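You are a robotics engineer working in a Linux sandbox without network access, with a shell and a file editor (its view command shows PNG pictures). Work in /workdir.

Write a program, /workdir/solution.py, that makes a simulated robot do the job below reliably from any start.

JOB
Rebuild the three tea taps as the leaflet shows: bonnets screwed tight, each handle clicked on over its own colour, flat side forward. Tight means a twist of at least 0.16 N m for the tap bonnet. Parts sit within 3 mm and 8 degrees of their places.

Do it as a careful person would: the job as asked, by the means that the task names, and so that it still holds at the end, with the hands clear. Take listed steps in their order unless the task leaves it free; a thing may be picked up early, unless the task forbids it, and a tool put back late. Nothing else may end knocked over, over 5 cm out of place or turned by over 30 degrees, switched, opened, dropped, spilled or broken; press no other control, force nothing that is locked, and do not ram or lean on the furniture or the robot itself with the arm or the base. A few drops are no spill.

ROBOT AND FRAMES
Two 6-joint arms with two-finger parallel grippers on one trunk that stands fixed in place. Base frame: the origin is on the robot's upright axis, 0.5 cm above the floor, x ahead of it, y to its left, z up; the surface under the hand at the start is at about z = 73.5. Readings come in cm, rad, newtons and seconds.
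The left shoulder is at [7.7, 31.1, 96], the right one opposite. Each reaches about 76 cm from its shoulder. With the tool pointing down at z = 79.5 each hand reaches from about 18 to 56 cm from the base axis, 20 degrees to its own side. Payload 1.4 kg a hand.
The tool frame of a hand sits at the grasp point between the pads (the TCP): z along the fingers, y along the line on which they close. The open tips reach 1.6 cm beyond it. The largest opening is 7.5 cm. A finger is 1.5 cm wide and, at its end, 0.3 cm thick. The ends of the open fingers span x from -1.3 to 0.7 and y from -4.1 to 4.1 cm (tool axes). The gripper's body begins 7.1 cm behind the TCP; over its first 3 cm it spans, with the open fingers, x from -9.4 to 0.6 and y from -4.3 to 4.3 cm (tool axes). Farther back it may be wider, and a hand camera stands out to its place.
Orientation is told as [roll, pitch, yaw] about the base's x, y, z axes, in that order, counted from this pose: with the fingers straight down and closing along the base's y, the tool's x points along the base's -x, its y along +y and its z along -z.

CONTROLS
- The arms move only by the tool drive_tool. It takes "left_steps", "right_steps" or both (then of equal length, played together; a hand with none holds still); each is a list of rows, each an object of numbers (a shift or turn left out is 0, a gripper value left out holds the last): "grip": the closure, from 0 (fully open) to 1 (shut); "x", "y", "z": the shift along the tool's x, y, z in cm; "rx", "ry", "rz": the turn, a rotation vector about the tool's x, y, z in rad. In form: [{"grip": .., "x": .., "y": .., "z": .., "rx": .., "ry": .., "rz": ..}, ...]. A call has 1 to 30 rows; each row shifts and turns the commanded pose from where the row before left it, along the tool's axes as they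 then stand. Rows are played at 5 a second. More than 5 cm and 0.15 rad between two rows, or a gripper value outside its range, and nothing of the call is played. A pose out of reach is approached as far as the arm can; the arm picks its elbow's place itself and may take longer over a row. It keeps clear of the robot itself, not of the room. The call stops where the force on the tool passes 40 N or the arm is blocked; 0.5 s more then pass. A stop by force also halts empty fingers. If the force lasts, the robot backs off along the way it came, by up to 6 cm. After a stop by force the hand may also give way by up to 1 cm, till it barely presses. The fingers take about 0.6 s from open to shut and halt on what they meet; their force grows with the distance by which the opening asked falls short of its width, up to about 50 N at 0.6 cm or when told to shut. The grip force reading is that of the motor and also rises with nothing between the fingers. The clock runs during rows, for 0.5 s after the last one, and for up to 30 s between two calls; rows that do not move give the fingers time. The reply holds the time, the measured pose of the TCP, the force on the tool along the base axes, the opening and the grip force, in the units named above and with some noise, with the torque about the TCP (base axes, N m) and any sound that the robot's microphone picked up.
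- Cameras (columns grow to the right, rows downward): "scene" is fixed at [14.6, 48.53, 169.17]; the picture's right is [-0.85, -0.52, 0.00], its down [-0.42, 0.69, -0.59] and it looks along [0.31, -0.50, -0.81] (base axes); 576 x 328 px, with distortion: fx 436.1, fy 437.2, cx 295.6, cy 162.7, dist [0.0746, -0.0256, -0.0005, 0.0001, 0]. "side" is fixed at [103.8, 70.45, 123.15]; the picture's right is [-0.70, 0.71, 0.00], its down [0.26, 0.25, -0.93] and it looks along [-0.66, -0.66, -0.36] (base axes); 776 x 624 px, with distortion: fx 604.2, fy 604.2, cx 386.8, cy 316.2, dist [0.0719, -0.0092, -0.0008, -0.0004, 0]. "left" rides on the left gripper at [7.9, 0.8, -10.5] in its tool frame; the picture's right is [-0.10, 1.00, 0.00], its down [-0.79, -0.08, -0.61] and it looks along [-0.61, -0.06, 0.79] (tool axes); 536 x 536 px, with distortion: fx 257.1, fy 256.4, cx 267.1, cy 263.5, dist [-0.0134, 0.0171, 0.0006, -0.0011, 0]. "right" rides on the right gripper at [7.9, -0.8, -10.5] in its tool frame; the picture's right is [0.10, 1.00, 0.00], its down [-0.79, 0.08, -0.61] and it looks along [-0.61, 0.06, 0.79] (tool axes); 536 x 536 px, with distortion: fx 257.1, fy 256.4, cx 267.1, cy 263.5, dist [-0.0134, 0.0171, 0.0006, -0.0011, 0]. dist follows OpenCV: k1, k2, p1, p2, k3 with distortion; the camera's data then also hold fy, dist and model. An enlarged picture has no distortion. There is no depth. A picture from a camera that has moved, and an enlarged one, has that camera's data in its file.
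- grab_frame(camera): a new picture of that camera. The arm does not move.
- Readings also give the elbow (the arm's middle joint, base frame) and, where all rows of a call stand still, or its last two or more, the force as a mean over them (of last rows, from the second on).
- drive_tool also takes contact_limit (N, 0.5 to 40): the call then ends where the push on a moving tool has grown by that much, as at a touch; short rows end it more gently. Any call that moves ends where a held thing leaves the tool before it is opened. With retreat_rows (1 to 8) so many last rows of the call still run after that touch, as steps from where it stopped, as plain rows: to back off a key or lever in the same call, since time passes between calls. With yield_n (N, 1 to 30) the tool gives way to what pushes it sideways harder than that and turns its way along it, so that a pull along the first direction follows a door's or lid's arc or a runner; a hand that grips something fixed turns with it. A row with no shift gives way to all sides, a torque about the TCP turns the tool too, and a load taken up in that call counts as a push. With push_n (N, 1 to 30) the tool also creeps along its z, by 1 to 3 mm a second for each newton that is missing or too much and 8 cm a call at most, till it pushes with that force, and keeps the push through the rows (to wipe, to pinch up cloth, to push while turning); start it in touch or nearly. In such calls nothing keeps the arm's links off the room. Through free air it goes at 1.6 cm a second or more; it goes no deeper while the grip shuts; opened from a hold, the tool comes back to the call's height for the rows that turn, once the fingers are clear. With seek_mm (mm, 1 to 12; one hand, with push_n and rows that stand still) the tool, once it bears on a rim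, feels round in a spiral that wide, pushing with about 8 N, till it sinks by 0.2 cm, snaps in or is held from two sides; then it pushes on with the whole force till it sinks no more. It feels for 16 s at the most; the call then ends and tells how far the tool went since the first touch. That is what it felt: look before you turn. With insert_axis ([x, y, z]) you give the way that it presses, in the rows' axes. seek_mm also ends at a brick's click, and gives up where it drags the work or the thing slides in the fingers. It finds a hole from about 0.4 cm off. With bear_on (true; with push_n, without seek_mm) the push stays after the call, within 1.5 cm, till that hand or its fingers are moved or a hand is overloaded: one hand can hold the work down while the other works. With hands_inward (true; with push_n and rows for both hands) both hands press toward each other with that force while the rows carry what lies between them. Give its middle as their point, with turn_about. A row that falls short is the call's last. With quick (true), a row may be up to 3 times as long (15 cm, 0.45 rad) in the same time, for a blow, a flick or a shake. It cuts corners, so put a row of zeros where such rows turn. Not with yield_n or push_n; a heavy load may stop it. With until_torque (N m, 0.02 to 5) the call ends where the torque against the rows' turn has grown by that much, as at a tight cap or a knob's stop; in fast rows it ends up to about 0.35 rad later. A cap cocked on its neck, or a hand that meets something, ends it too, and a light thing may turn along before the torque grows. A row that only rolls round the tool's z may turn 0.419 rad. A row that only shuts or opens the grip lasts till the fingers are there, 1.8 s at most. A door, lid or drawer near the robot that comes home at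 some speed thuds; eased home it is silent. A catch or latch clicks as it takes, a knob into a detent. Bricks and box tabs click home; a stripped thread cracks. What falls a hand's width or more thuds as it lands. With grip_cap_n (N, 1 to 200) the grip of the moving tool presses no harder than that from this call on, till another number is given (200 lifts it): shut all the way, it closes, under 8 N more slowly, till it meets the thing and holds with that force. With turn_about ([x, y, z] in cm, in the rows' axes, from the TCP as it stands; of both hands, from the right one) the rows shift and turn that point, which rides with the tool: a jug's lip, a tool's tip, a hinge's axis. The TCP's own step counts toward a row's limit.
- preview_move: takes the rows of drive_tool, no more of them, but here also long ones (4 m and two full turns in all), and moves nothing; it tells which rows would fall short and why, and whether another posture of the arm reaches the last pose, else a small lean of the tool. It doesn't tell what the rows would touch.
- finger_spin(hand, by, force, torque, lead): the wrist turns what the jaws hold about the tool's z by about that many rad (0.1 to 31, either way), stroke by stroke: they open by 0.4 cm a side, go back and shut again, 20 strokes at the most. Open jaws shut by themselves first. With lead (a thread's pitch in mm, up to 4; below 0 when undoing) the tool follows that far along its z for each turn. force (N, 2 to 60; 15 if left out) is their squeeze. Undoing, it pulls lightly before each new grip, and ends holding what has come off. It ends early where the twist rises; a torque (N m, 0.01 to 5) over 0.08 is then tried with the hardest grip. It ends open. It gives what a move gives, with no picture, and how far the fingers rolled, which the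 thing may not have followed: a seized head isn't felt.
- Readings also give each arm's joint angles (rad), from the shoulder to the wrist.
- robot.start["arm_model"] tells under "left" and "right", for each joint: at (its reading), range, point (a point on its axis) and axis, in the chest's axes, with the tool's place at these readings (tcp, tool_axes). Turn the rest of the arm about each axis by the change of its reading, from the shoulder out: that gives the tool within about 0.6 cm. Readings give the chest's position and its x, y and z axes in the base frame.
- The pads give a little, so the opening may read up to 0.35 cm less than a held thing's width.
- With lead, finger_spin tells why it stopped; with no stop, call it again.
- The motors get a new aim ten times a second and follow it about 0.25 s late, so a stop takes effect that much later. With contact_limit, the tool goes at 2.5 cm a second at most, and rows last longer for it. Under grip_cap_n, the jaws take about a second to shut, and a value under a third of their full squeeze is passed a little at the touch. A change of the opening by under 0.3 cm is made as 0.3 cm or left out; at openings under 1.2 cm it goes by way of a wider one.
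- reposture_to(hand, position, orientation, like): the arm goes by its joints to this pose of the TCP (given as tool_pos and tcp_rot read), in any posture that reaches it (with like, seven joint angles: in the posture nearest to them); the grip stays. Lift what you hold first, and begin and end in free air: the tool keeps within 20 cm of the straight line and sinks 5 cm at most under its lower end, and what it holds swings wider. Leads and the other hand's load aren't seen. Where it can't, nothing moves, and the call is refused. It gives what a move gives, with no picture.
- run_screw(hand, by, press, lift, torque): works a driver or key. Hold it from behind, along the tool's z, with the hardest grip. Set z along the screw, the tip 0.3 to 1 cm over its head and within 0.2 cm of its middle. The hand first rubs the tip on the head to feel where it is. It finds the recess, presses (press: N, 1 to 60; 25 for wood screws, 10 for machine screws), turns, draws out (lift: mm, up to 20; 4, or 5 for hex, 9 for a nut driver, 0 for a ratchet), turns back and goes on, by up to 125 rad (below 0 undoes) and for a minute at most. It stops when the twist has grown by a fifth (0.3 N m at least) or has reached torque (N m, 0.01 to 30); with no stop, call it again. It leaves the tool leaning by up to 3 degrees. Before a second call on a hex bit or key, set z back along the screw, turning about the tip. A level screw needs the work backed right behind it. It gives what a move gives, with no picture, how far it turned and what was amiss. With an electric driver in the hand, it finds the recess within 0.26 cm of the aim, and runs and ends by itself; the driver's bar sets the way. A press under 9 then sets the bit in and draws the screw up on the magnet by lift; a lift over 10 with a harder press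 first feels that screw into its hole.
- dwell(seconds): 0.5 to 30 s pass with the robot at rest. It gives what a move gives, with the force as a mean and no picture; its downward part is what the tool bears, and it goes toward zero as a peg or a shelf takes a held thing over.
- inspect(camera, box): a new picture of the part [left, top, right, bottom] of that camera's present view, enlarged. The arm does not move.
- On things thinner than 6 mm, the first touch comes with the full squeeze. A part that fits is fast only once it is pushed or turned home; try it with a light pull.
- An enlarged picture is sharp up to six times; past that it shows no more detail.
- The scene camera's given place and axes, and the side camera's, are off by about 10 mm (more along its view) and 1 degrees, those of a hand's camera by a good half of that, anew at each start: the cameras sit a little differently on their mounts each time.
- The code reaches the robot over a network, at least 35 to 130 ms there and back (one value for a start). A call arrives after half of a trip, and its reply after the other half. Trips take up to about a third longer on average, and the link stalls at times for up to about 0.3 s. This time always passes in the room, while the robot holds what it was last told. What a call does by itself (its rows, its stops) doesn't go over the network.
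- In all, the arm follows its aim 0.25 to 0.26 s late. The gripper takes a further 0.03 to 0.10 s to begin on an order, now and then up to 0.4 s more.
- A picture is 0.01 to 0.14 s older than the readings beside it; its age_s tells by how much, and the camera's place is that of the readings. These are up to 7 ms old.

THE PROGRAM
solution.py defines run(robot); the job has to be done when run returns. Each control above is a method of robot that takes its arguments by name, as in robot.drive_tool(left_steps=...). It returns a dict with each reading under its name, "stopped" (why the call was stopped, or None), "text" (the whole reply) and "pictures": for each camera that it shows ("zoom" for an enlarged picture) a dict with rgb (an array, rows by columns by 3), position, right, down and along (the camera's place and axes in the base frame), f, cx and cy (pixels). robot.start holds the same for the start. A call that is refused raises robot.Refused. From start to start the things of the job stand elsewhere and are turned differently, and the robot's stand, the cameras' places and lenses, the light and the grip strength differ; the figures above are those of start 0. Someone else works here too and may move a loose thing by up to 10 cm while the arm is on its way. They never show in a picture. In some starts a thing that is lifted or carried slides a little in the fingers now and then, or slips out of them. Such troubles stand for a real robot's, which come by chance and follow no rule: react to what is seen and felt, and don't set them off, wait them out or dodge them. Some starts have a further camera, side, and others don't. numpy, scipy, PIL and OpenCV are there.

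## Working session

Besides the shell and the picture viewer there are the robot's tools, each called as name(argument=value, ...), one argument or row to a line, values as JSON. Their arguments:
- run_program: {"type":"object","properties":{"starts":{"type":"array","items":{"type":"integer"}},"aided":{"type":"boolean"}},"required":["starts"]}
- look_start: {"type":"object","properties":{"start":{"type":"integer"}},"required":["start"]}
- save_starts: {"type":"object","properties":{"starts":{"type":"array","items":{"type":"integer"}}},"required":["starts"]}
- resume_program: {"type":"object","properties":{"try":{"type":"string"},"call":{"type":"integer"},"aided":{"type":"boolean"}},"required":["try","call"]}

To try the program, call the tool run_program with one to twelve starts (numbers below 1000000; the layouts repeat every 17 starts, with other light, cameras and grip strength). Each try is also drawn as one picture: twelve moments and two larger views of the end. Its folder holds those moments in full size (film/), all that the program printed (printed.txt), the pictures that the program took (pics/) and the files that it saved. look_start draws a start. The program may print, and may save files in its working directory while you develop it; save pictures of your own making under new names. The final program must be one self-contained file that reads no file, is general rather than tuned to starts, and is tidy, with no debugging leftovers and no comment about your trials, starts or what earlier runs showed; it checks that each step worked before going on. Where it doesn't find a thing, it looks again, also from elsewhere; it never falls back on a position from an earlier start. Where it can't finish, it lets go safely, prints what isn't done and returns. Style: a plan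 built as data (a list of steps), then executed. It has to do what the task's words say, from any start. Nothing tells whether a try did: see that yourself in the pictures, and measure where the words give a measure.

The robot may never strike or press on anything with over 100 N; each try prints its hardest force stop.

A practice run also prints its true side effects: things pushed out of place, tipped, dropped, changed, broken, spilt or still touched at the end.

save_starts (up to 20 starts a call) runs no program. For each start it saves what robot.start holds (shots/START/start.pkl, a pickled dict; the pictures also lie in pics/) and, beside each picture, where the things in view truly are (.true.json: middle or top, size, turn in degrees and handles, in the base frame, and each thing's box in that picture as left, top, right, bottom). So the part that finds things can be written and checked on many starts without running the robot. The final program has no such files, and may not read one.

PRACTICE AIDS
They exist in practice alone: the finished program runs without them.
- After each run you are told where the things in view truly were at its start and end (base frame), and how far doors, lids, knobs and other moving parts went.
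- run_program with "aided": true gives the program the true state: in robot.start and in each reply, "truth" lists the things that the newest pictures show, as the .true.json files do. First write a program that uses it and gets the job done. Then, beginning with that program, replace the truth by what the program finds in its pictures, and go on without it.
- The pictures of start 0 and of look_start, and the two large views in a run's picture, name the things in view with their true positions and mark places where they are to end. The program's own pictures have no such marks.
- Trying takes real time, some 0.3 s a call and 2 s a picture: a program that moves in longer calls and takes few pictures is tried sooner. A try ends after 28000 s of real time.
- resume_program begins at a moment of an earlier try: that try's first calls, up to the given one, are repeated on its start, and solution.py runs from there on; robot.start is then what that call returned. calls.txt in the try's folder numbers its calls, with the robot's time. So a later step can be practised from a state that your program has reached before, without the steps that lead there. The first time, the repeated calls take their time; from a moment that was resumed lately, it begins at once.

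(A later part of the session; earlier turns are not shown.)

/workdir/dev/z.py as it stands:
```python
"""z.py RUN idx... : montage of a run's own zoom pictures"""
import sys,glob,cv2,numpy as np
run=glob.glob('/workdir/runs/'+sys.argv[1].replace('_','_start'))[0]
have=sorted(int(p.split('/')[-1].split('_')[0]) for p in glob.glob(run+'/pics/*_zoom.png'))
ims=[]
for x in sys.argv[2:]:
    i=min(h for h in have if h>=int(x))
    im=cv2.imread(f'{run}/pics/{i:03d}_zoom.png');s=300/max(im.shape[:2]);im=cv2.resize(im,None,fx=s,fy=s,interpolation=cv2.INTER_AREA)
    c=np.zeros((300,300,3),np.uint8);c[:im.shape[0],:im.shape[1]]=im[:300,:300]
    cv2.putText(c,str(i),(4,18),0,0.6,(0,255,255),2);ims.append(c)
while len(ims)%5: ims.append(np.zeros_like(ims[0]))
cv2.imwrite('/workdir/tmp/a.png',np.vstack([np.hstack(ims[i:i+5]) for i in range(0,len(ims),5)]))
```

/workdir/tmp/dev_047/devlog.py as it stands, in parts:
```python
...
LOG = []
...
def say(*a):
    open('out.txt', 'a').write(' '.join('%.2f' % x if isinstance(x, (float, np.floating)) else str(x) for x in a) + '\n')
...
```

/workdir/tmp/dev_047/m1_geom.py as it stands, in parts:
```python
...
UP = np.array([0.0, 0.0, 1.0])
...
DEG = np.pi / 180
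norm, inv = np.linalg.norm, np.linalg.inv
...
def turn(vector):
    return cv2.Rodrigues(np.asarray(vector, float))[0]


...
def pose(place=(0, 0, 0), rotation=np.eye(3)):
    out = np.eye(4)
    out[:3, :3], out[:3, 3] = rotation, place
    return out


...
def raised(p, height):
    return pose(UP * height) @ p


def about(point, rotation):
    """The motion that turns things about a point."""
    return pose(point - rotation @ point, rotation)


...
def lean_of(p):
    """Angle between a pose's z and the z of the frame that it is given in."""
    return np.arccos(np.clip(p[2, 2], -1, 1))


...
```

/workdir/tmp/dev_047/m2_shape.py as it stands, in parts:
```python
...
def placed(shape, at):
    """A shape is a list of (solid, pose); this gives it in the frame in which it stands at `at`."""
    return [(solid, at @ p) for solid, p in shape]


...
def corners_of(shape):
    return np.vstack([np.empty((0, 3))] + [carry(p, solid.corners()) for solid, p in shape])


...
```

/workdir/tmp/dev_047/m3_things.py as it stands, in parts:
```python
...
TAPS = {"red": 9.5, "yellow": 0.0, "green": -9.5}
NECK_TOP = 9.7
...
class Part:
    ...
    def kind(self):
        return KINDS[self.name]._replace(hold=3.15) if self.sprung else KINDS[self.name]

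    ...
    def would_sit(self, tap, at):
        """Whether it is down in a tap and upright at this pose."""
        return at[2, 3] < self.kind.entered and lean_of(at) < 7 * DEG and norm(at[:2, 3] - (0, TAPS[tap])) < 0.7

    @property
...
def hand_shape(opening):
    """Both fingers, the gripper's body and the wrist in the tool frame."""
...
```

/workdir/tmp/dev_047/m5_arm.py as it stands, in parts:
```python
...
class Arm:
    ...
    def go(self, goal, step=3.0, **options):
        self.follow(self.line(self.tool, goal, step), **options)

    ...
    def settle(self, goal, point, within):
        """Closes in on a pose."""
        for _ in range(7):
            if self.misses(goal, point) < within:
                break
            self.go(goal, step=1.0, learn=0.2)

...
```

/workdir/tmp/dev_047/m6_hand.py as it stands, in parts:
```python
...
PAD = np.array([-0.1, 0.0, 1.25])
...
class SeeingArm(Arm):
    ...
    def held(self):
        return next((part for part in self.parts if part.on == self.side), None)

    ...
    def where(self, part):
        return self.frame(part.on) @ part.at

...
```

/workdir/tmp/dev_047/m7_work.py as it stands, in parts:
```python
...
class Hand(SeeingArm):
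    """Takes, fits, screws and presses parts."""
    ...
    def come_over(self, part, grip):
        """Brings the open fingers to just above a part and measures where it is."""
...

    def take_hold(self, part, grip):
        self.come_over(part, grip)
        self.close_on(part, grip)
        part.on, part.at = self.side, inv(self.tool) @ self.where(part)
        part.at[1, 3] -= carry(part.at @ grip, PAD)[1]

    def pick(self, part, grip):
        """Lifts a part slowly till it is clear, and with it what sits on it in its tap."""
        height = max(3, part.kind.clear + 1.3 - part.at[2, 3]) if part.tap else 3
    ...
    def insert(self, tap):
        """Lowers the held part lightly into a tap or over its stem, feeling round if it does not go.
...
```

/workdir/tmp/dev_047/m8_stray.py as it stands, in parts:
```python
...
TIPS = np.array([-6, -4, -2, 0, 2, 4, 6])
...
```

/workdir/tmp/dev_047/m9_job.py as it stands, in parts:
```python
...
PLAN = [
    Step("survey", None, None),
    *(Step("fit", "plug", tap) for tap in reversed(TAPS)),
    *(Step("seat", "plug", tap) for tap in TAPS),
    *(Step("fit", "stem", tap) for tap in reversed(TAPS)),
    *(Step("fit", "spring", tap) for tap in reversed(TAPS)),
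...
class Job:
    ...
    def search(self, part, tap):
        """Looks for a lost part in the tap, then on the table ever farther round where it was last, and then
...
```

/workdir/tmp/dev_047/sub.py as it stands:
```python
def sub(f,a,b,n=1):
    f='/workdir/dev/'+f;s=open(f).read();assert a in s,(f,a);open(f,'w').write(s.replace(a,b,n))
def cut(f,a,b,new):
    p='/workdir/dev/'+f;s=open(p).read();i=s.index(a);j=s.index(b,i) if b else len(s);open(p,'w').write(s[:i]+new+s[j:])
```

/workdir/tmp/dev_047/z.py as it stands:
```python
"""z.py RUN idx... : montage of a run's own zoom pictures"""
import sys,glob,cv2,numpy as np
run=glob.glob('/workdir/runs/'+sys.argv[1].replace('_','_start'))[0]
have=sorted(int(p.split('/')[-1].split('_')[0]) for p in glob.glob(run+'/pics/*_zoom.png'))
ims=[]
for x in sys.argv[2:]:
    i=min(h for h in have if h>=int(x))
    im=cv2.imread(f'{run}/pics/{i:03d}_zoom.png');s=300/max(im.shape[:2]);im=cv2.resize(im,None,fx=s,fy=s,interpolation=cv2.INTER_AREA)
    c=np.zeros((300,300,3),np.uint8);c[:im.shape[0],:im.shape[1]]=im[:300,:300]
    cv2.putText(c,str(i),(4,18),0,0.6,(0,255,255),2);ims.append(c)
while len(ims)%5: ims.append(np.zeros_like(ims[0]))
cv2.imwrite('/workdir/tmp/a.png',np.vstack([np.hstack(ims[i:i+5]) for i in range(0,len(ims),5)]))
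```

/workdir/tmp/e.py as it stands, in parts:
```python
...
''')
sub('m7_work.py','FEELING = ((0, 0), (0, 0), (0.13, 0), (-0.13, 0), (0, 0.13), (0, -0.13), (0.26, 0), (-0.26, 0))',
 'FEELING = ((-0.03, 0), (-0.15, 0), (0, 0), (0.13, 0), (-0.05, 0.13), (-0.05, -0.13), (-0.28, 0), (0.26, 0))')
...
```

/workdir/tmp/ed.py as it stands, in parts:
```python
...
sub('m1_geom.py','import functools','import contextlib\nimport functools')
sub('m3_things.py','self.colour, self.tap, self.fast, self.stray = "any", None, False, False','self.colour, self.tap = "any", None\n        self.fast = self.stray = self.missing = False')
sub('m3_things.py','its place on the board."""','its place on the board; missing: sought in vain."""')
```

```bash
cd /workdir; cmp solution.py tmp/final_047.py && echo same; rm -rf tmp/dev_047; cp -r dev tmp/dev_047; cat > dev/x15.py <<'E'
BUDGET = 230
E
python3 dev/build.py x15.py; cat dev/x6.py
```

```text
same
# experiment: open the fingers on the way, to practise recovery
BUDGET = 3600
_rng = np.random.default_rng()
_play, _pick = Hand.play, Hand.pick
_drops = {n: int(_rng.integers(3)) for n in KINDS}
_drops2 = {n: int(_rng.integers(6)) for n in KINDS}
_count = {n: -1 for n in KINDS}
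def pick(self, part, grip):
    fresh = not part.stray and not part.tap
    _pick(self, part, grip)
    if fresh:
        _count[part.name] += 1
        self.armed = _count[part.name] in (_drops[part.name], _drops2[part.name])
def play(self, aims, opening=None, **options):
    if getattr(self, 'armed', 0) and self.held:
        self.armed = False
        k = max(1, int(len(aims) * _rng.uniform(0, 0.65)))
        _play(self, aims[:k], opening, **options)
        say('   DROP', len(LOG), self.held.name, k, len(aims), carry(inv(self.places['stand']) @ self.tool, PAD))
        Arm.play(self, aims[k:k + 1], self.opening + 1.0)
        Arm.play(self, [self.aim] * 3, 0.0)
        self.lose(self.held, 'was dropped on purpose')
    _play(self, aims, opening, **options)
Hand.play, Hand.pick = play, pick
```

run_program(
  starts=[222],
  aided=true,
)

```text
start 222: the program ran to its end; ended at 274 s after 233 calls; force stops 0; side effects: tap stem2 is still touched; picture: runs/049_start222/film.png
truly, at the start (base frame, cm): rubber seat plug middle [46.1, 24.6, 77.0], turned -95.0 degrees; white stem middle [52.1, 24.1, 77.6], turned -95.0 degrees; steel spring middle [58.0, 23.5, 77.0], turned -95.0 degrees; rubber seat plug middle [45.6, 19.2, 77.0], turned -95.0 degrees; white stem middle [51.5, 18.6, 77.6], turned -95.0 degrees; steel spring middle [57.5, 18.0, 77.0], turned -95.0 degrees; rubber seat plug middle [45.0, 13.7, 77.0], turned -95.0 degrees; white stem middle [51.0, 13.1, 77.6], turned -95.0 degrees; steel spring middle [57.0, 12.6, 77.0], turned -95.0 degrees; tap bonnet middle [39.4, -31.0, 77.1], turned -115.0 degrees; red tap handle middle [45.7, -40.0, 78.8], turned -115.0 degrees; tap bonnet middle [37.1, -36.0, 77.1], turned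 -115.0 degrees; yellow tap handle middle [43.3, -45.0, 78.8], turned -115.0 degrees; tap bonnet middle [34.7, -41.0, 77.1], turned -115.0 degrees; green tap handle middle [48.0, -35.0, 78.8], turned -115.0 degrees; blue peg board middle [41.6, -38.1, 75.7], turned -115.0 degrees
truly, at the end (base frame, cm): rubber seat plug middle [50.8, -8.5, 85.0], turned -127.0 degrees; white stem middle [52.0, 24.0, 77.6], turned -96.0 degrees; steel spring middle [58.0, 23.5, 77.0], turned -96.0 degrees; rubber seat plug middle [51.9, 0.9, 82.8], turned -120.0 degrees; white stem middle [51.5, 18.6, 77.6], turned -96.0 degrees; steel spring middle [57.5, 18.0, 77.0], turned -96.0 degrees; rubber seat plug middle [49.7, -17.9, 85.0], turned -136.0 degrees; white stem middle [50.8, -8.5, 89.7], turned -117.0 degrees; steel spring middle [56.9, 12.5, 77.0], turned -96.0 degrees; tap bonnet middle [39.4, -31.0, 77.1], turned -115.0 degrees; red tap handle middle [45.7, -40.0, 78.8], turned -115.0 degrees; tap bonnet middle [37.1, -36.0, 77.1], turned -115.0 degrees; yellow tap handle middle [43.3, -45.0, 78.8], turned -115.0 degrees; tap bonnet middle [34.7, -41.0, 77.1], turned -115.0 degrees; green tap handle middle [48.0, -35.0, 78.8], turned -115.0 degrees; blue drain board middle [51.5, 18.5, 75.4], turned -96.0 degrees
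elf.play(aims, **options)
    ~~~~~~~~~^^^^^^^^^^^^^^^^^
  File "solution.py", line 1181, in play
    super().play(aims, opening, **options)
    ~~~~~~~~~~~~^^^^^^^^^^^^^^^^^^^^^^^^^^
  File "solution.py", line 838, in play
    self.take(reply)
    ~~~~~~~~~^^^^^^^
  File "solution.py", line 1176, in take
    super().take(reply)
    ~~~~~~~~~~~~^^^^^^^
  File "solution.py", line 819, in take
    note_move(self, reply)  #dev
    ~~~~~~~~~^^^^^^^^^^^^^
  File "solution.py", line 111, in note_move
    if len(LOG) > BUDGET: raise Budget()
                          ^^^^^^^^^^^^^^
<run_path>.Budget
```

```bash
cd /workdir; grep -l "plug" runs/0[234]*/out.txt | wc -l; grep -H "TROUBLE.*plug" runs/0[234]*/out.txt | sed 's/runs\///; s/_start/ /; s/\/out.txt:TROUBLE//' | awk '{k=$1" "$2; $1=$2=""; a[k]=a[k] "|" $0} END{for(k in a) print k, a[k]}' | sort | cut -c1-260
python3 - <<'E'
import glob,re,numpy as np
R=[]
for f in sorted(glob.glob('runs/0[34]*/out.txt')):
    L=open(f).read().split('\n');st=''
    for i,l in enumerate(L):
        if l.startswith('STEP'): st=l
        if 'fit plug' in st and l.strip().startswith('NOW') and 'plug' in L[i-1]:
            v=[float(x) for x in re.findall(r'-?\d+\.?\d*(?:e[-+]?\d+)?',l)]
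            m=re.search(r'tilt (\S+)',L[i-1])
            R.append((f[5:17],v[2],v[3],float(m.group(1)) if m else -1))
z=np.array([r[1] for r in R]);print(len(R),np.percentile(z,[0,1,5,25,50,75,95,99,100]))
print([r for r in R if r[1]<9.0 or r[2]>4 or r[3]>4])
E
```

```text
169
020 109 |  51 the plug is askew in the green tap
021 114 |  57 the plug slipped out of the fingers
022 112 |  198 the plug sticks in the yellow tap|  227 the plug sticks in the yellow tap|  259 the plug sticks in the yellow tap|  284 the plug sticks in the yellow tap|  313 the plug sticks in the yellow tap|  343 the plug sticks in the yellow tap|  429 the p
022 113 |  255 the plug sticks in the green tap|  284 the plug sticks in the green tap|  308 the plug sticks in the green tap|  334 the plug sticks in the green tap
022 114 |  199 the plug sticks in the yellow tap
022 115 |  220 the plug sticks in the yellow tap|  321 the plug sticks in the green tap|  352 the plug sticks in the green tap
024 120 |  109 the plug is not where it was
024 122 |  100 the plug was dropped on purpose|  118 the plug is not where it was
024 125 |  64 the plug was dropped on purpose
024 129 |  28 the plug was dropped on purpose|  57 the plug was dropped on purpose|  114 the plug did not stay in the green tap|  139 the fingers missed the plug|  265 the plug is askew in the red tap|  305 the plug is askew in the red tap|  348 the plug is as
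024 130 |  97 the plug was dropped on purpose
024 131 |  66 the plug was dropped on purpose
026 206 |  70 the plug has moved in the fingers
026 210 |  16 the plug is not where it was
027 206 |  126 the plug is askew in the yellow tap
027 211 |  60 the plug is not where it was|  110 the plug has moved in the fingers|  184 the fingers missed the plug|  225 the fingers missed the plug|  266 the fingers missed the plug|  307 the fingers missed the plug|  348 the fingers missed the plug|  389 t
029 200 |  94 the plug is not where it was
029 206 |  61 the plug is not where it was|  115 the plug is askew in the yellow tap
030 306 |  56 the plug is not where it was
030 307 |  196 the plug is not where it was
030 310 |  80 the plug is askew in the green tap|  120 the fingers missed the plug|  143 the plug slipped out of the fingers|  171 the fingers missed the plug|  217 the fingers missed the plug|  266 the fingers missed the plug
031 314 |  60 the plug is not where it was
032 330 |  39 the plug slipped out of the fingers
040 336 |  126 the plug is not where it was
040 339 |  116 the plug is not where it was
040 347 |  25 the plug is not where it was
041 353 |  77 the plug is not where it was
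042 360 |  109 the plug is not where it was
042 363 |  127 the plug is not where it was
042 367 |  27 the plug is not where it was
042 370 |  124 the plug is not where it was
043 360 |  27 the plug is not where it was|  98 the plug slipped out of the fingers
043 370 |  114 the plug is not where it was
045 370 |  118 the plug is not where it was
046 360 |  149 the plug is askew in the red tap|  176 the plug slipped out of the fingers
046 363 |  28 the plug is not where it was
336 [6.85   6.9205 7.04   9.13   9.21   9.25   9.27   9.29   9.31  ]
[('030_start300', 7.04, 5.0, 0.0), ('030_start300', 7.13, 4.0, 0.0), ('030_start302', 6.91, 5.0, 0.0), ('030_start303', 7.08, 3.0, 0.0), ('030_start306', 6.95, 1.0, 0.0), ('030_start307', 7.03, 5.0, 0.0), ('030_start308', 7.01, 3.0, 0.0), ('030_start310', 9.26, 49.0, 20.0), ('031_start312', 8.22, 1.0, 0.0), ('031_start313', 6.94, 0.0, 0.0), ('031_start314', 7.11, 3.0, 0.0), ('031_start316', 7.02, 3.0, 0.0), ('031_start319', 6.99, 0.0, 0.0), ('031_start322', 7.08, 4.0, 0.0), ('031_start323', 8.98, 0.0, 0.0), ('031_start323', 7.1, 3.0, 0.0), ('032_start324', 7.09, 5.0, 0.0), ('032_start325', 8.98, 0.0, 0.0), ('032_start326', 8.85, 2.0, 2.0), ('032_start326', 7.08, 4.0, 0.0), ('032_start334', 6.85, 2.0, 0.0), ('039_start326', 7.1, 3.0, 0.0), ('040_start337', 7.12, 3.0, 0.0), ('040_start339', 7.08, 4.0, 0.0), ('040_start341', 7.1, 5.0, 0.0), ('040_start343', 7.09, 3.0, 0.0), ('040_start346', 7.1, 3.0, 0.0), ('040_start347', 6.95, 4.0, 0.0), ('041_start348', 7.14, 2.0, 0.0), ('041_start351', 8.95, 0.0, 1.0), ('041_start355', 6.96, 3.0, 0.0), ('041_start355', 7.1, 3.0, 0.0), ('041_start356', 8.99, 1.0, 1.0), ('041_start357', 7.05, 4.0, 0.0), ('041_start358', 7.04, 4.0, 0.0), ('041_start359', 6.95, 4.0, 0.0), ('042_start362', 7.04, 5.0, 0.0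), ('042_start363', 9.16, 6.0, 6.0), ('042_start364', 6.94, 1.0, 0.0), ('042_start368', 6.89, 2.0, 0.0), ('042_start369', 7.0, 5.0, 0.0), ('043_start360', 7.05, 3.0, 0.0), ('043_start360', 7.09, 3.0, 0.0), ('043_start363', 9.19, 4.0, 5.0), ('043_start363', 7.08, 3.0, 0.0), ('043_start369', 6.89, 0.0, 0.0), ('043_start370', 7.12, 3.0, 0.0), ('044_start361', 7.09, 5.0, 0.0), ('044_start365', 9.1, 4.0, 5.0), ('044_start369', 7.08, 5.0, 0.0), ('044_start369', 7.09, 4.0, 0.0), ('045_start363', 7.14, 3.0, 0.0), ('045_start368', 7.04, 4.0, 0.0), ('045_start370', 7.1, 4.0, 0.0), ('046_start360', 8.77, 20.0, 20.0), ('046_start361', 7.07, 5.0, 0.0), ('046_start363', 7.14, 3.0, 0.0), ('046_start364', 7.04, 5.0, 0.0), ('046_start364', 7.12, 5.0, 0.0), ('046_start364', 9.15, 2.0, 6.0), ('046_start365', 7.14, 3.0, 0.0), ('046_start365', 7.1, 3.0, 0.0), ('046_start370', 7.11, 4.0, 0.0), ('047_start374', 7.12, 4.0, 0.0), ('047_start375', 7.09, 5.0, 0.0), ('047_start381', 7.12, 4.0, 0.0), ('049_start222', 7.13, 4.0, 0.0)]
```

```bash
cd /workdir; cat dev/st.sh; awk '/^STEP 3 /,/^STEP 5 /' runs/046_start360/out.txt | grep -v "look\|servo miss\|REGAIN" | cut -c1-200 | head -90
```

```text
#!/bin/bash
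# st.sh RUN first last: story of the steps that begin in this range of calls
awk -v a=$2 -v b=$3 '/^STEP/{on=($4>=a&&$4<=b)} on' /workdir/runs/$1/out.txt | grep -v "look\|servo\|  lower\|SCAN\| tw \| push " | sed 's/  */ /g' | cut -c1-${4:-110} | awk '/ease/{e=$0;n++;next} {if(e){print n" x"e;e="";n=0};print}'
STEP 3 call 110 fit plug red attempt 0
   EASIEST left 2 18 -10 0.11
   examine 115 plug drain board 0.58 267 moved [-0.03 -0.    0.01] [-0.06 -0.03 -0.  ] alt 0 TRUE [42.5, 23.7, 75.8] tilt 0 yaw -90.0 d [ 0.3  0.  -0.5]
   closed 120 2.11 [-0.05 -0.01  0.04]
   examine 125 plug left 0.55 207 moved [ 0.1  -0.05 -0.04] [ 0.1   0.31 -0.09] alt 0 TRUE [49.2, 13.3, 87.4] tilt 1 yaw -99.0 d [ 0.3  0.1 -0.5]
   examine 130 plug left 0.52 207 moved [-0.03  0.01  0.02] [ 0.03  0.16 -0.03] alt 0 TRUE [48.9, 13.3, 85.4] tilt 0 yaw -99.0 d [ 0.3  0.  -0.4]
      steer 130 0 [0.05 0.14 1.38] [ 2.  -0.7 -0.6] 0 [-0.24 -0.01 -0.04]
      steer 131 0 [0.16 0.09 1.35] [ 1.8 -0.1  0.2] 0 [-0.15  0.2  -0.08]
      steer 132 0 [0.02 0.15 0.99] [ 1.  -0.5  0.6] 0 [-0.19  0.08 -0.1 ]
      steer 133 0 [0.1  0.05 0.92] [ 0.8 -0.1  1. ] 0 [-0.06  0.34 -0.1 ]
      steer 134 0 [ 0.06 -0.03  0.73] [ 0.9 -0.7  0.5] 0 [-0.01  0.32 -0.2 ]
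      steer 135 0 [-0.   -0.07  0.49] [ 1.8 -0.1  0.4] 0 [ 0.02  0.43 -0.09]
      steer 136 0 [-0.04 -0.05  0.29] [ 0.4 -0.5  0.7] 0 [ 0.01  0.43 -0.07]
      steer 137 0 [ 0.06 -0.1   0.28] [0.  0.2 0.8] 0 [ 0.11  0.58 -0.19]
      steer 138 0 [ 0.06 -0.16  0.26] [ 0.6 -0.4  0.4] 0 [ 0.28  0.62 -0.05]
      steer 139 0 [ 0.02 -0.14  0.06] [ 1.2 -0.5  0.8] 0 [ 0.28  0.63 -0.05]
      steer 140 0 [-0.04 -0.23 -0.  ] [-0.9  0.1 -1.1] 0 [0.49 0.41 0.32]
      lower 141 0 [-0.04 -0.07  0.09] [ 0.4 -0.5  0. ] 2.01 0
      lower 142 0 [-0.03 -0.05  0.05] [-1.7  1.1 -0.3] 2.01 0
   LOWERED 0 0 9.10
   examine 143 plug left 0.48 136 moved [ 0.04 -0.02 -0.03] [-0.18 -0.21  0.01] alt 0 TRUE [48.8, 13.0, 83.9] tilt 1 yaw -99.0 d [ 0.4  0.1 -0.5]
   examine 149 plug stand 0.46 177 moved [ 0.04  0.13 -0.46] [-2.34 20.72 18.43] alt 18 TRUE [49.0, 13.1, 83.4] tilt 20 yaw -99.0 d [ 0.3  0.1 -0.3]
   NOW [-0.31 -0.08  8.77] 20 0
TROUBLE 149 the plug is askew in the red tap
STEP 3 call 150 fit plug red attempt 1
   EASIEST left 2 33 10 0.24
   examine 161 plug stand 0.45 194 moved [0.   0.02 0.01] [-0.    0.17 -0.02] alt 0 TRUE [49.0, 13.1, 83.4] tilt 20 yaw -99.0 d [ 0.2  0.2 -0.3]
   closed 175 2.34 [-0.1   0.12 -0.04]
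TROUBLE 176 the plug slipped out of the fingers
STEP 3 call 177 fit plug red attempt 2
   SEARCH plug [-0.44  9.6  11.88]
   examine 186 plug stand 0.53 120 moved [ 0.05 -0.02  1.76] [-7.84 17.48 -0.3 ] alt 18 TRUE [49.0, 13.1, 83.4] tilt 19 yaw -98.0 d [0.2 0.2 0. ]
   EASIEST left 2 28 10 0.25
   examine 192 plug stand 0.46 192 moved [ 0.    0.03 -0.01] [-0.16  0.38 -0.  ] alt 0 TRUE [49.0, 13.1, 83.4] tilt 19 yaw -98.0 d [ 0.2  0.2 -0.3]
   closed 199 2.01 [ 0.11 -0.03  0.02]
   examine 204 plug left 0.58 220 moved [ 0.11 -0.04 -0.07] [-0.51 -2.55  0.02] alt 0 TRUE [48.9, 13.2, 87.6] tilt 3 yaw -136.0 d [ 0.4  0.1 -0.5]
   examine 210 plug left 0.60 220 moved [-0.02  0.01  0.01] [ 0.12  0.1  -0.1 ] alt 0 TRUE [48.9, 13.1, 85.1] tilt 0 yaw -138.0 d [ 0.3  0.  -0.5]
      steer 210 0 [-0.03 -0.1   1.16] [-1.6  0.   0.1] 0 [-0.06 -0.11  0.42]
      steer 211 0 [-0.11 -0.08  0.92] [-0.3 -0.7  0.5] 0 [-0.06 -0.36  0.35]
      steer 212 0 [-0.07 -0.02  0.61] [-1.  -0.3  0.6] 0 [-0.13 -0.52  0.41]
      steer 213 0 [ 0.08 -0.04  0.49] [0.4 0.  0.3] 0 [-0.04 -0.36  0.3 ]
      steer 214 0 [ 0.11 -0.05  0.25] [-0.2  0.2  0.8] 0 [-0.01 -0.25  0.26]
      steer 215 0 [ 0.02 -0.01 -0.06] [-0.2  0.3  1.7] 0 [-0.01 -0.25  0.27]
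      lower 216 0 [ 0.07 -0.    0.21] [ 1.2 -0.9  1.4] 1.98 0
      lower 217 0 [0.05 0.02 0.17] [-2.6  0.8  3.5] 1.98 0.20
      lower 218 0 [0.05 0.02 0.17] [-1.4  0.7  3.8] 1.98 0.40
      lower 219 2 [0.03 0.   0.16] [-3.9  1.4  4.2] 1.98 0
      lower 220 4 [0.01 0.01 0.15] [0.  0.7 3.5] 1.98 0
   LOWERED 0 0 9.20
   examine 221 plug left 0.51 153 moved [-0.04  0.02  0.02] [ 0.    0.19 -0.07] alt 0 TRUE [49.0, 13.1, 83.9] tilt 0 yaw -137.0 d [ 0.2  0.1 -0.5]
   examine 227 plug stand 0.61 203 moved [-0.02 -0.    0.01] [-0.08 -0.27  0.  ] alt 0 TRUE [49.0, 13.1, 83.9] tilt 0 yaw -137.0 d [ 0.3  0.1 -0.4]
   NOW [-0.01  0.01  9.27] 0 -40
STEP 4 call 228 seat plug red attempt 0
   EASIEST left 3 38 10 0.39
   examine 233 stem drain board 0.80 186 moved [-0.03  0.01  0.01] [ 0.   -0.07 -0.  ] alt 0 TRUE [48.5, 34.7, 76.4] tilt 0 yaw -90.0 d [ 0.3 -0.  -0.7]
   closed 241 0.69 [ 0.07 -0.05 -0.02]
   examine 246 stem left 0.62 176 moved [ 0.02 -0.   -0.01] [ 0.27 -0.09 -0.  ] alt 0 TRUE [48.9, 13.2, 91.2] tilt 1 yaw -124.0 d [ 0.5  0.2 -0.7]
   examine 251 stem left 0.66 175 moved [ 0.01 -0.01 -0.  ] [-0. -0. -0.] alt 0 TRUE [49.0, 13.1, 88.7] tilt 0 yaw -124.0 d [ 0.4  0.  -0.7]
      steer 251 0 [ 0.04 -0.06  2.02] [ 0.2 -0.3  0.6] 0 [-0.19  0.22  0.24]
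      steer 252 0 [ 0.06 -0.03  1.75] [-0.4 -1.1  1. ] 0 [-0.19  0.22  0.24]
      steer 253 0 [ 0.08 -0.04  1.44] [0.4 0.8 1. ] 0 [-0.13  0.2   0.16]
      steer 254 0 [-0.02 -0.    1.2 ] [ 0.1 -0.6  0.3] 0 [-0.19  0.1   0.18]
      steer 255 0 [-0.05  0.01  1.  ] [-0.6 -0.7  2.3] 0 [-0.14  0.21  0.17]
      steer 256 0 [ 0.03 -0.02  0.78] [ 0.2 -0.2  1.5] 0 [-0.1   0.31  0.17]
      steer 257 0 [-0.08  0.02  0.48] [-0.1 -0.2  0.4] 0 [-0.18  0.1   0.16]
      steer 258 0 [ 0.01 -0.02  0.18] [ 1.2 -1.   0.8] 0 [-0.14  0.21  0.18]
      steer 259 0 [-0.01 -0.01 -0.03] [ 0.6 -0.2  0. ] 0 [-0.15  0.21  0.19]
      lower 260 0 [-0.04 -0.02  0.12] [-1.2  1.4  1.4] 0.69 0
      lower 261 0 [-0.05 -0.02  0.13] [-2.2  0.8  1.5] 0.69 0
      lower 262 0 [ 0.07 -0.06  0.11] [-1.8  0.2  2.9] 0.69 0.20
      lower 263 0 [ 0.03 -0.05  0.04] [-1.5  0.2  4.7] 0.69 0.40
   LOWERED 0 0 11.17
   examine 264 stem left 0.76 94 moved [ 0.01 -0.   -0.  ] [ 0.12  0.45 -0.  ] alt 0 TRUE [49.0, 13.1, 86.5] tilt 0 yaw -124.0 d [ 0.4  0.  -0.7]
      lower 265 0 [ 0.07 -0.05  2.18] [ 0.4 -0.2  4.5] 0.69 0
      lower 266 0 [ 0.07 -0.05  2.13] [-1.9  1.   6.8] 0.69 0.20
      lower 267 0 [ 0.1  -0.08  2.1 ] [-3.4  1.1  7.2] 0.69 0.40
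      lower 268 2 [ 0.07 -0.05  2.11] [-0.6  0.4  6.6] 0.69 0
      lower 269 4 [ 0.01 -0.03  2.04] [-2.1  0.5  8. ] 0.69 0
      lower 270 6 [-0.01 -0.01  2.01] [-3.   0.4  8.5] 0.69 0
      lower 271 8 [-0.01 -0.01  1.74] [ 0.4 -0.4  8.5] 0.69 0
      lower 272 7 [-0.02 -0.01  1.52] [-1.7  0.6  8. ] 0.69 0
      lower 273 6 [-0.01 -0.01  1.53] [-2.   0.5  8.5] 0.69 0
      lower 274 8 [-0.05  0.    1.07] [-0.7  0.3  8.8] 0.69 0
      lower 275 7 [-0.04 -0.02  0.84] [-2.1  0.2  8.1] 0.69 0
      lower 276 6 [-0.02 -0.02  0.74] [-1.9  0.8  7.9] 0.69 0
      lower 277 8 [-0.02 -0.02  0.38] [-0.6 -0.9  8.2] 0.69 0
      lower 278 7 [-0.01 -0.02  0.26] [-2.   1.4  7.4] 0.69 0
      lower 279 6 [ 0.   -0.    0.22] [-1.4  0.6  7.1] 0.69 0
      lower 280 8 [-0.03  0.02 -0.02] [-0.4  0.2  9.2] 0.69 0
      push 281 11 [-0.1   0.04 -0.15] [ 2.6 -1.1  7.8] 0.69
```

```bash
cd /workdir; awk '/^STEP 1 /,/^STEP 2 /' runs/030_start310/out.txt | grep -v "look\|servo miss\|REGAIN\|lower" | cut -c1-200 | head -40; echo; awk '/^STEP 2 /,/^STEP 3 /' runs/029_start206/out.txt | grep -v "look\|servo miss\|REGAIN\|lower" | cut -c1-200 | head -40
```

```text
STEP 1 call 13 fit plug green attempt 0
   EASIEST left 2 33 -30 0.43
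   examine 19 plug drain board 0.64 281 moved [-0.01 -0.03  0.01] [-0.07 -0.11 -0.  ] alt 0 TRUE [46.5, 26.5, 75.6] tilt 0 yaw -79.0 d [ 0.2 -0.3  0.9]
   closed 25 1.96 [ 0.09  0.06 -0.04]
   examine 29 plug left 0.49 249 moved [-0.05  0.07 -0.  ] [ 0.03 -0.17  0.22] alt 0 TRUE [51.6, -5.0, 86.5] tilt 1 yaw -109.0 d [-0.3 -1.3  1.1]
   examine 34 plug left 0.42 254 moved [-0.05  0.07  0.03] [0.17 0.   0.11] alt 0 TRUE [52.0, -5.0, 84.3] tilt 0 yaw -109.0 d [-0.3 -1.2  1.2]
   LOWERED -0.03 0 9.05
   examine 44 plug left 0.52 83 moved [-0.24  0.29  0.11] [28.07 25.05 -1.  ] alt 4 TRUE [52.0, -5.0, 83.7] tilt 0 yaw -109.0 d [-0.6 -0.9  1. ]
   examine 62 plug left 0.49 236 moved [ 0.22 -0.24  0.11] [-23.1  -20.83   0.94] alt 1 TRUE [52.2, -5.1, 84.7] tilt 31 yaw -113.0 d [-1.  -0.8  2.1]
   LOWERED -0.15 0 9.09
   examine 74 plug left 0.43 176 moved [-0.07  0.02 -0.2 ] [0.9  1.44 0.08] alt 0 TRUE [51.4, -4.7, 84.2] tilt 1 yaw -112.0 d [-0.4 -1.2  1.3]
   examine 80 plug stand 0.64 111 moved [ 0.51 -0.15 -0.9 ] [24.04 41.92 12.59] alt 51 TRUE [52.1, -5.0, 83.2] tilt 20 yaw -87.0 d [-0.5 -1.   1.6]
   NOW [-0.77  0.6   9.26] 49 -14
TROUBLE 80 the plug is askew in the green tap
STEP 1 call 81 fit plug green attempt 1
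   EASIEST right 2 63 -10 1.06
   examine 93 plug stand 0.49 121 moved [-0.16 -0.19  0.2 ] [-18.9   26.77  13.56] alt 50 TRUE [52.1, -5.0, 83.2] tilt 20 yaw -87.0 d [-0.1 -0.2  0.1]
   closed 119 0.00 [-3.34 -2.05 -0.55]
TROUBLE 120 the fingers missed the plug
STEP 1 call 121 fit plug green attempt 2
   EASIEST left 2 -177 -180 inf
   EASIEST right 2 98 0 3.31
   examine 135 plug stand 0.65 110 moved [ 0.03 -0.04 -0.14] [ -0.69 -15.17   5.36] alt 0 TRUE [52.1, -5.0, 83.2] tilt 18 yaw -88.0 d [ 0.  -0.3 -0.1]
   closed 142 2.58 [-0.05  0.09  0.13]
TROUBLE 143 the plug slipped out of the fingers
STEP 1 call 144 fit plug green attempt 3
   SEARCH plug [-1.18 -9.55 12.65]
   examine 152 plug stand 0.71 57 moved [-0.1   0.04  1.93] [-3.2  72.69 16.45] alt 52 TRUE [52.1, -4.9, 83.2] tilt 18 yaw -88.0 d [-0.  -0.5  0.1]
   EASIEST left 2 -177 -180 inf
   EASIEST right 2 98 -10 3.32
   examine 157 plug stand 0.63 110 moved [-0.13 -0.1   0.02] [  0.27 -14.94   9.37] alt 0 TRUE [52.1, -4.9, 83.2] tilt 18 yaw -88.0 d [ 0.  -0.3 -0.2]
   closed 170 2.94 [0.04 0.02 0.12]
TROUBLE 171 the fingers missed the plug
STEP 1 call 172 fit plug green attempt 4
   EASIEST left 2 73 -30 1.67
   examine 190 plug stand 0.54 125 moved [ 0.03  0.13 -0.01] [  5.41   8.92 -13.23] alt 0 TRUE [52.1, -4.9, 83.2] tilt 18 yaw -88.0 d [-0.4 -1.1  1.2]
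   !! 195 315.80 stopped in row 7 (left hand): the force on the tool passed its limit at 40 N (the readings are from after the stop); the commanded pose is now the measured one None
   closed 216 0.00 [-5.29  3.2  -4.36]
TROUBLE 217 the fingers missed the plug
STEP 1 call 218 fit plug green attempt 5

STEP 2 call 56 fit plug yellow attempt 0
   EASIEST left 0 33 0 0.47
   examine 61 plug drain board 0.03 284 moved [0.15 0.07 0.01] [ 0.01  0.03 -0.  ] alt 0 TRUE [48.4, 27.0, 75.8] tilt 0 yaw -81.0 d [-2.1  1.8 -0.4]
TROUBLE 61 the plug is not where it was
STEP 2 call 62 fit plug yellow attempt 1
   SEARCH plug [-6.67 34.68  0.94]
   examine 71 plug stand 0.23 80 moved [0.17 0.03 1.68] [ 3.44 45.99 -4.68] alt 32 TRUE [50.4, -16.0, 83.9] tilt 1 yaw -133.0 d [ 0.7  9.1 -0.5]
   SCAN 75 0.77 1 [ 0.   0.  -0.1]
   examine 76 plug drain board 0.77 143 moved [-0.   -0.    0.01] [-0.19  0.51 -0.  ] alt 0 TRUE [48.4, 27.0, 75.8] tilt 0 yaw -81.0 d [ 0.   0.  -0.1]
   EASIEST left 0 38 -10 0.43
   examine 84 plug drain board 0.62 292 moved [ 0.   -0.03 -0.05] [-0.21  0.62 -0.  ] alt 0 TRUE [48.4, 27.0, 75.8] tilt 0 yaw -81.0 d [ 0.3 -0.1 -0.5]
   closed 88 2.02 [0.12 0.03 0.13]
   examine 92 plug left 0.40 283 moved [-0.11  0.11 -0.29] [ 0.66 -0.03  0.05] alt 0 TRUE [51.3, -5.7, 86.9] tilt 1 yaw -120.0 d [ 0.2 -0.  -0.2]
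   examine 98 plug left 0.38 185 moved [-0.13  0.23  0.12] [21.4  16.05 -0.49] alt 4 TRUE [50.9, -6.5, 84.7] tilt 0 yaw -121.0 d [ 0.2  0.3 -0.1]
   LOWERED 0 0 9.15
   examine 109 plug left 0.67 87 moved [-0.05  0.07 -0.08] [ 3.88  2.41 -0.33] alt 0 TRUE [51.0, -6.6, 84.1] tilt 27 yaw -123.0 d [ 0.1  0.2 -0.6]
   examine 115 plug stand 0.61 239 moved [ 0.06 -0.12 -0.36] [-36.31 -12.55  39.79] alt 44 TRUE [50.8, -6.4, 83.6] tilt 34 yaw -126.0 d [ 0.4 -0.2 -0.3]
   NOW [ 0.29 -0.37  9.12] 34 -5
TROUBLE 115 the plug is askew in the yellow tap
STEP 2 call 116 fit plug yellow attempt 2
   EASIEST right 0 33 110 0.70
   examine 127 plug stand 0.48 210 moved [ 0.02 -0.02 -0.05] [ 0.1  -0.03  0.06] alt 0 TRUE [50.8, -6.4, 83.6] tilt 34 yaw -126.0 d [ 0.2 -0.5 -0.5]
   closed 135 2.11 [ 0.05 -0.06 -0.03]
   examine 139 plug right 0.48 230 moved [ 0.14  0.07 -0.13] [ 2.08 -4.22 -0.13] alt 0 TRUE [50.7, -6.5, 87.4] tilt 8 yaw 158.0 d [ 0.5 -0.3 -0.5]
   examine 147 plug right 0.45 229 moved [-0.05 -0.03  0.03] [-0.25 -0.19 -0.17] alt 0 TRUE [50.7, -6.5, 84.9] tilt 0 yaw 157.0 d [ 0.4 -0.4 -0.5]
   LOWERED 0 0 9.14
   examine 157 plug right 0.47 151 moved [ 0.07  0.06 -0.05] [ 0.54  0.25 -0.04] alt 0 TRUE [50.8, -6.5, 83.9] tilt 0 yaw 157.0 d [ 0.4 -0.3 -0.6]
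   examine 163 plug stand 0.52 213 moved [-0.16 -0.08  0.02] [-0.08 -0.   -0.  ] alt 0 TRUE [50.8, -6.5, 83.9] tilt 0 yaw 157.0 d [ 0.3 -0.4 -0.5]
   NOW [ 0.01 -0.04  9.2 ] 0 -80
STEP 3 call 164 fit plug red attempt 0
```

```bash
cd /workdir; python3 - <<'E'
import sys;sys.path.insert(0,'dev')
from sub import *
sub('m7_work.py','''    def take_hold(self, part, grip):
        self.come_over(part, grip)
''','''    def take_hold(self, part, grip):
        """Grips a part. One that is deep in a tap is taken higher up, so that the fingers shut above the neck."""
        if part.tap:
            tips = corners_of(placed(hand_shape(0), part.at @ grip))[:, 2].min()
            grip = inv(part.at) @ raised(part.at @ grip, max(NECK_TOP + 0.35 - tips, 0))
            say('   TIPS', tips)  #dev
        self.come_over(part, grip)
''',1)
E
cat dev/x14.py; cat dev/gone.py | head -30; cat dev/snap.py; python3 - <<'E'
import pickle
s=pickle.load(open('/workdir/shots/0/start.pkl','rb'));print(s['arm_model']['left']['range'])
E
```

```text
# experiment: spring put on and taken off again and again
BUDGET = 2300
PLAN[:] = [s for s in PLAN if s.part in (None, 'plug', 'stem')] + [Step('cycle', 'spring', None)]
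def cycle(self, *_):
    def once(name, tap):
        hand = self.fetch(name, tap, [tap])
        part, seated = hand.held, hand.insert(tap)
        self.part_in('stem', tap).sprung = True
        hand.ease_down(seated, self.part_in('stem', tap))
        hand.leave_in(tap)
        return part.sits and self.part_in('stem', tap).sits
    for k, tap in enumerate(reversed(TAPS)):
        end = len(LOG) + (BUDGET - 250 - len(LOG)) / (3 - k)
        for n in range(12):
            say('STEP', 99, 'call', len(LOG), 'fit spring', tap, 'attempt 0')
            try: ok = once('spring', tap)
            except Trouble as t:
                say('TROUBLE', len(LOG) - 1, t); ok = any(h.held for h in self.hands) or (n == 0 and self.part_in('stem', tap) and not self.part_in('stem', tap).sprung)
                for h in self.hands: h.back_off()
            say('CYC', tap, n, ok)
            if not ok or len(LOG) > end: break
        if any(h.held for h in self.hands): self.clear_hands()
        for p in self.parts: p.missing = not p.on
Job.cycle = cycle
Job.survey = functools.cache(Job.survey)
"""gone.py RUN name x y : when was a part of that name last near this place"""
import sys;sys.path.insert(0,'/workdir/dev')
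from v import *
L=log(sys.argv[1]);p=np.array(sys.argv[3:5],float)
I=[i for i,e in enumerate(L) if any(sys.argv[2] in t['name'] and norm(t['centre'][:2]-p)<1 for t in (e.get('truth') or e.get('r',{}).get('truth') or []))];print(I[0],I[-1])
"""job_at(run, call): the job as it stood at a step's start; hand_at(run, idx): the hand as it stood at a logged picture"""
import sys,pickle;sys.path.insert(0,'/workdir');sys.path.insert(0,'/workdir/dev')
import solution as S
from solution import *
import util
S.say=lambda *a:None;S.note_fit=lambda *a:None;S.true_near=lambda *a:''
class R: pass
def job_at(run,call=0):
    s=pickle.loads(pickle.load(open(f'/workdir/runs/{run}/snaps.pkl','rb'))[call]);r=R();r.start=s[3]
    for p in r.start['pictures'].values(): p['rgb']=np.zeros(p['rgb'],np.uint8)
    job=Job(r)
    for p,d in zip(job.parts,s[1]): d.pop('kind',0);vars(p).update(d)
    for h,d in zip(job.hands,s[2]): vars(h).update(d);h.park=lambda:None
    return job
def hand_at(run,i,L=None):
    e=(L or util.log(run))[i];job=job_at(run);h=job.hands[e['side']=='right']
    h.posture,h.skew,h.mount,h.places,h.opening=e['read'],e['skew'],e['mount'],dict(e['places']),e['w']
    for p,(n,on,at,c) in zip(job.parts,e['parts']):
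        p.on,p.at,p.colour=on,at,c
        p.tap=next((t for t in TAPS if on=='stand' and norm(at[:2,3]-(0,TAPS[t]))<1.5 and at[2,3]>6),None)
    v=util.view(e);v.__class__=S.View;h.picture=lambda *a:v
    return job,h,e
[[-2.58309, 3.01942], [-1.53589, 2.05949], [0.0, 0.0], [0.03491, 3.05433], [-1.53589, 1.53589], [0.03491, 3.10669], [-2.05949, 2.05949]]
```

```bash
cd /workdir; python3 - <<'E'
import sys;sys.path.insert(0,'dev')
from sub import *
sub('m3_things.py','''        """Whether it is down in a tap and upright at this pose."""
        return at[2, 3] < self.kind.entered and lean_of(at) < 7 * DEG and norm(at[:2, 3] - (0, TAPS[tap])) < 0.7
''','''        """Whether it is down in a tap and upright at this pose. Deep down, the bore keeps it upright."""
        upright = lean_of(at) < 7 * DEG or at[2, 3] < NECK_TOP - 1.7
        return upright and at[2, 3] < self.kind.entered and norm(at[:2, 3] - (0, TAPS[tap])) < 0.7
''',1)
E
cat > dev/x16.py <<'E'
# experiment: plugs let go leaning, so that they cock
BUDGET = 800
ATTEMPTS = 9
PLAN[:] = [s for s in PLAN if s.part is None or (s.action, s.part) == ('fit', 'plug')]
_rng = np.random.default_rng()
_leave, _n = Hand.leave_in, {t: 0 for t in TAPS}
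def leave_in(self, tap):
    _n[tap] += 1
    if _n[tap] <= 3:
        at = self.where(self.held); way = _rng.uniform(0, 6.28); lean = _rng.uniform(8, 20) * DEG; up = _rng.uniform(0.1, 0.5)
        self.go(raised(self.tool, 0.8), step=0.3)
        goal = pose(UP * up) @ about(at[:3, 3] + UP * 0.3, turn(lean * turn(UP * way)[0])) @ at @ inv(self.held.at)
        self.settle(raised(goal, 0.4), PAD, 0.2); self.go(goal, step=0.2)
        say('   COCK', len(LOG), way / DEG, lean / DEG, up)
    _leave(self, tap)
Hand.leave_in = leave_in
E
python3 dev/build.py x16.py
```

```text
(no output)
```

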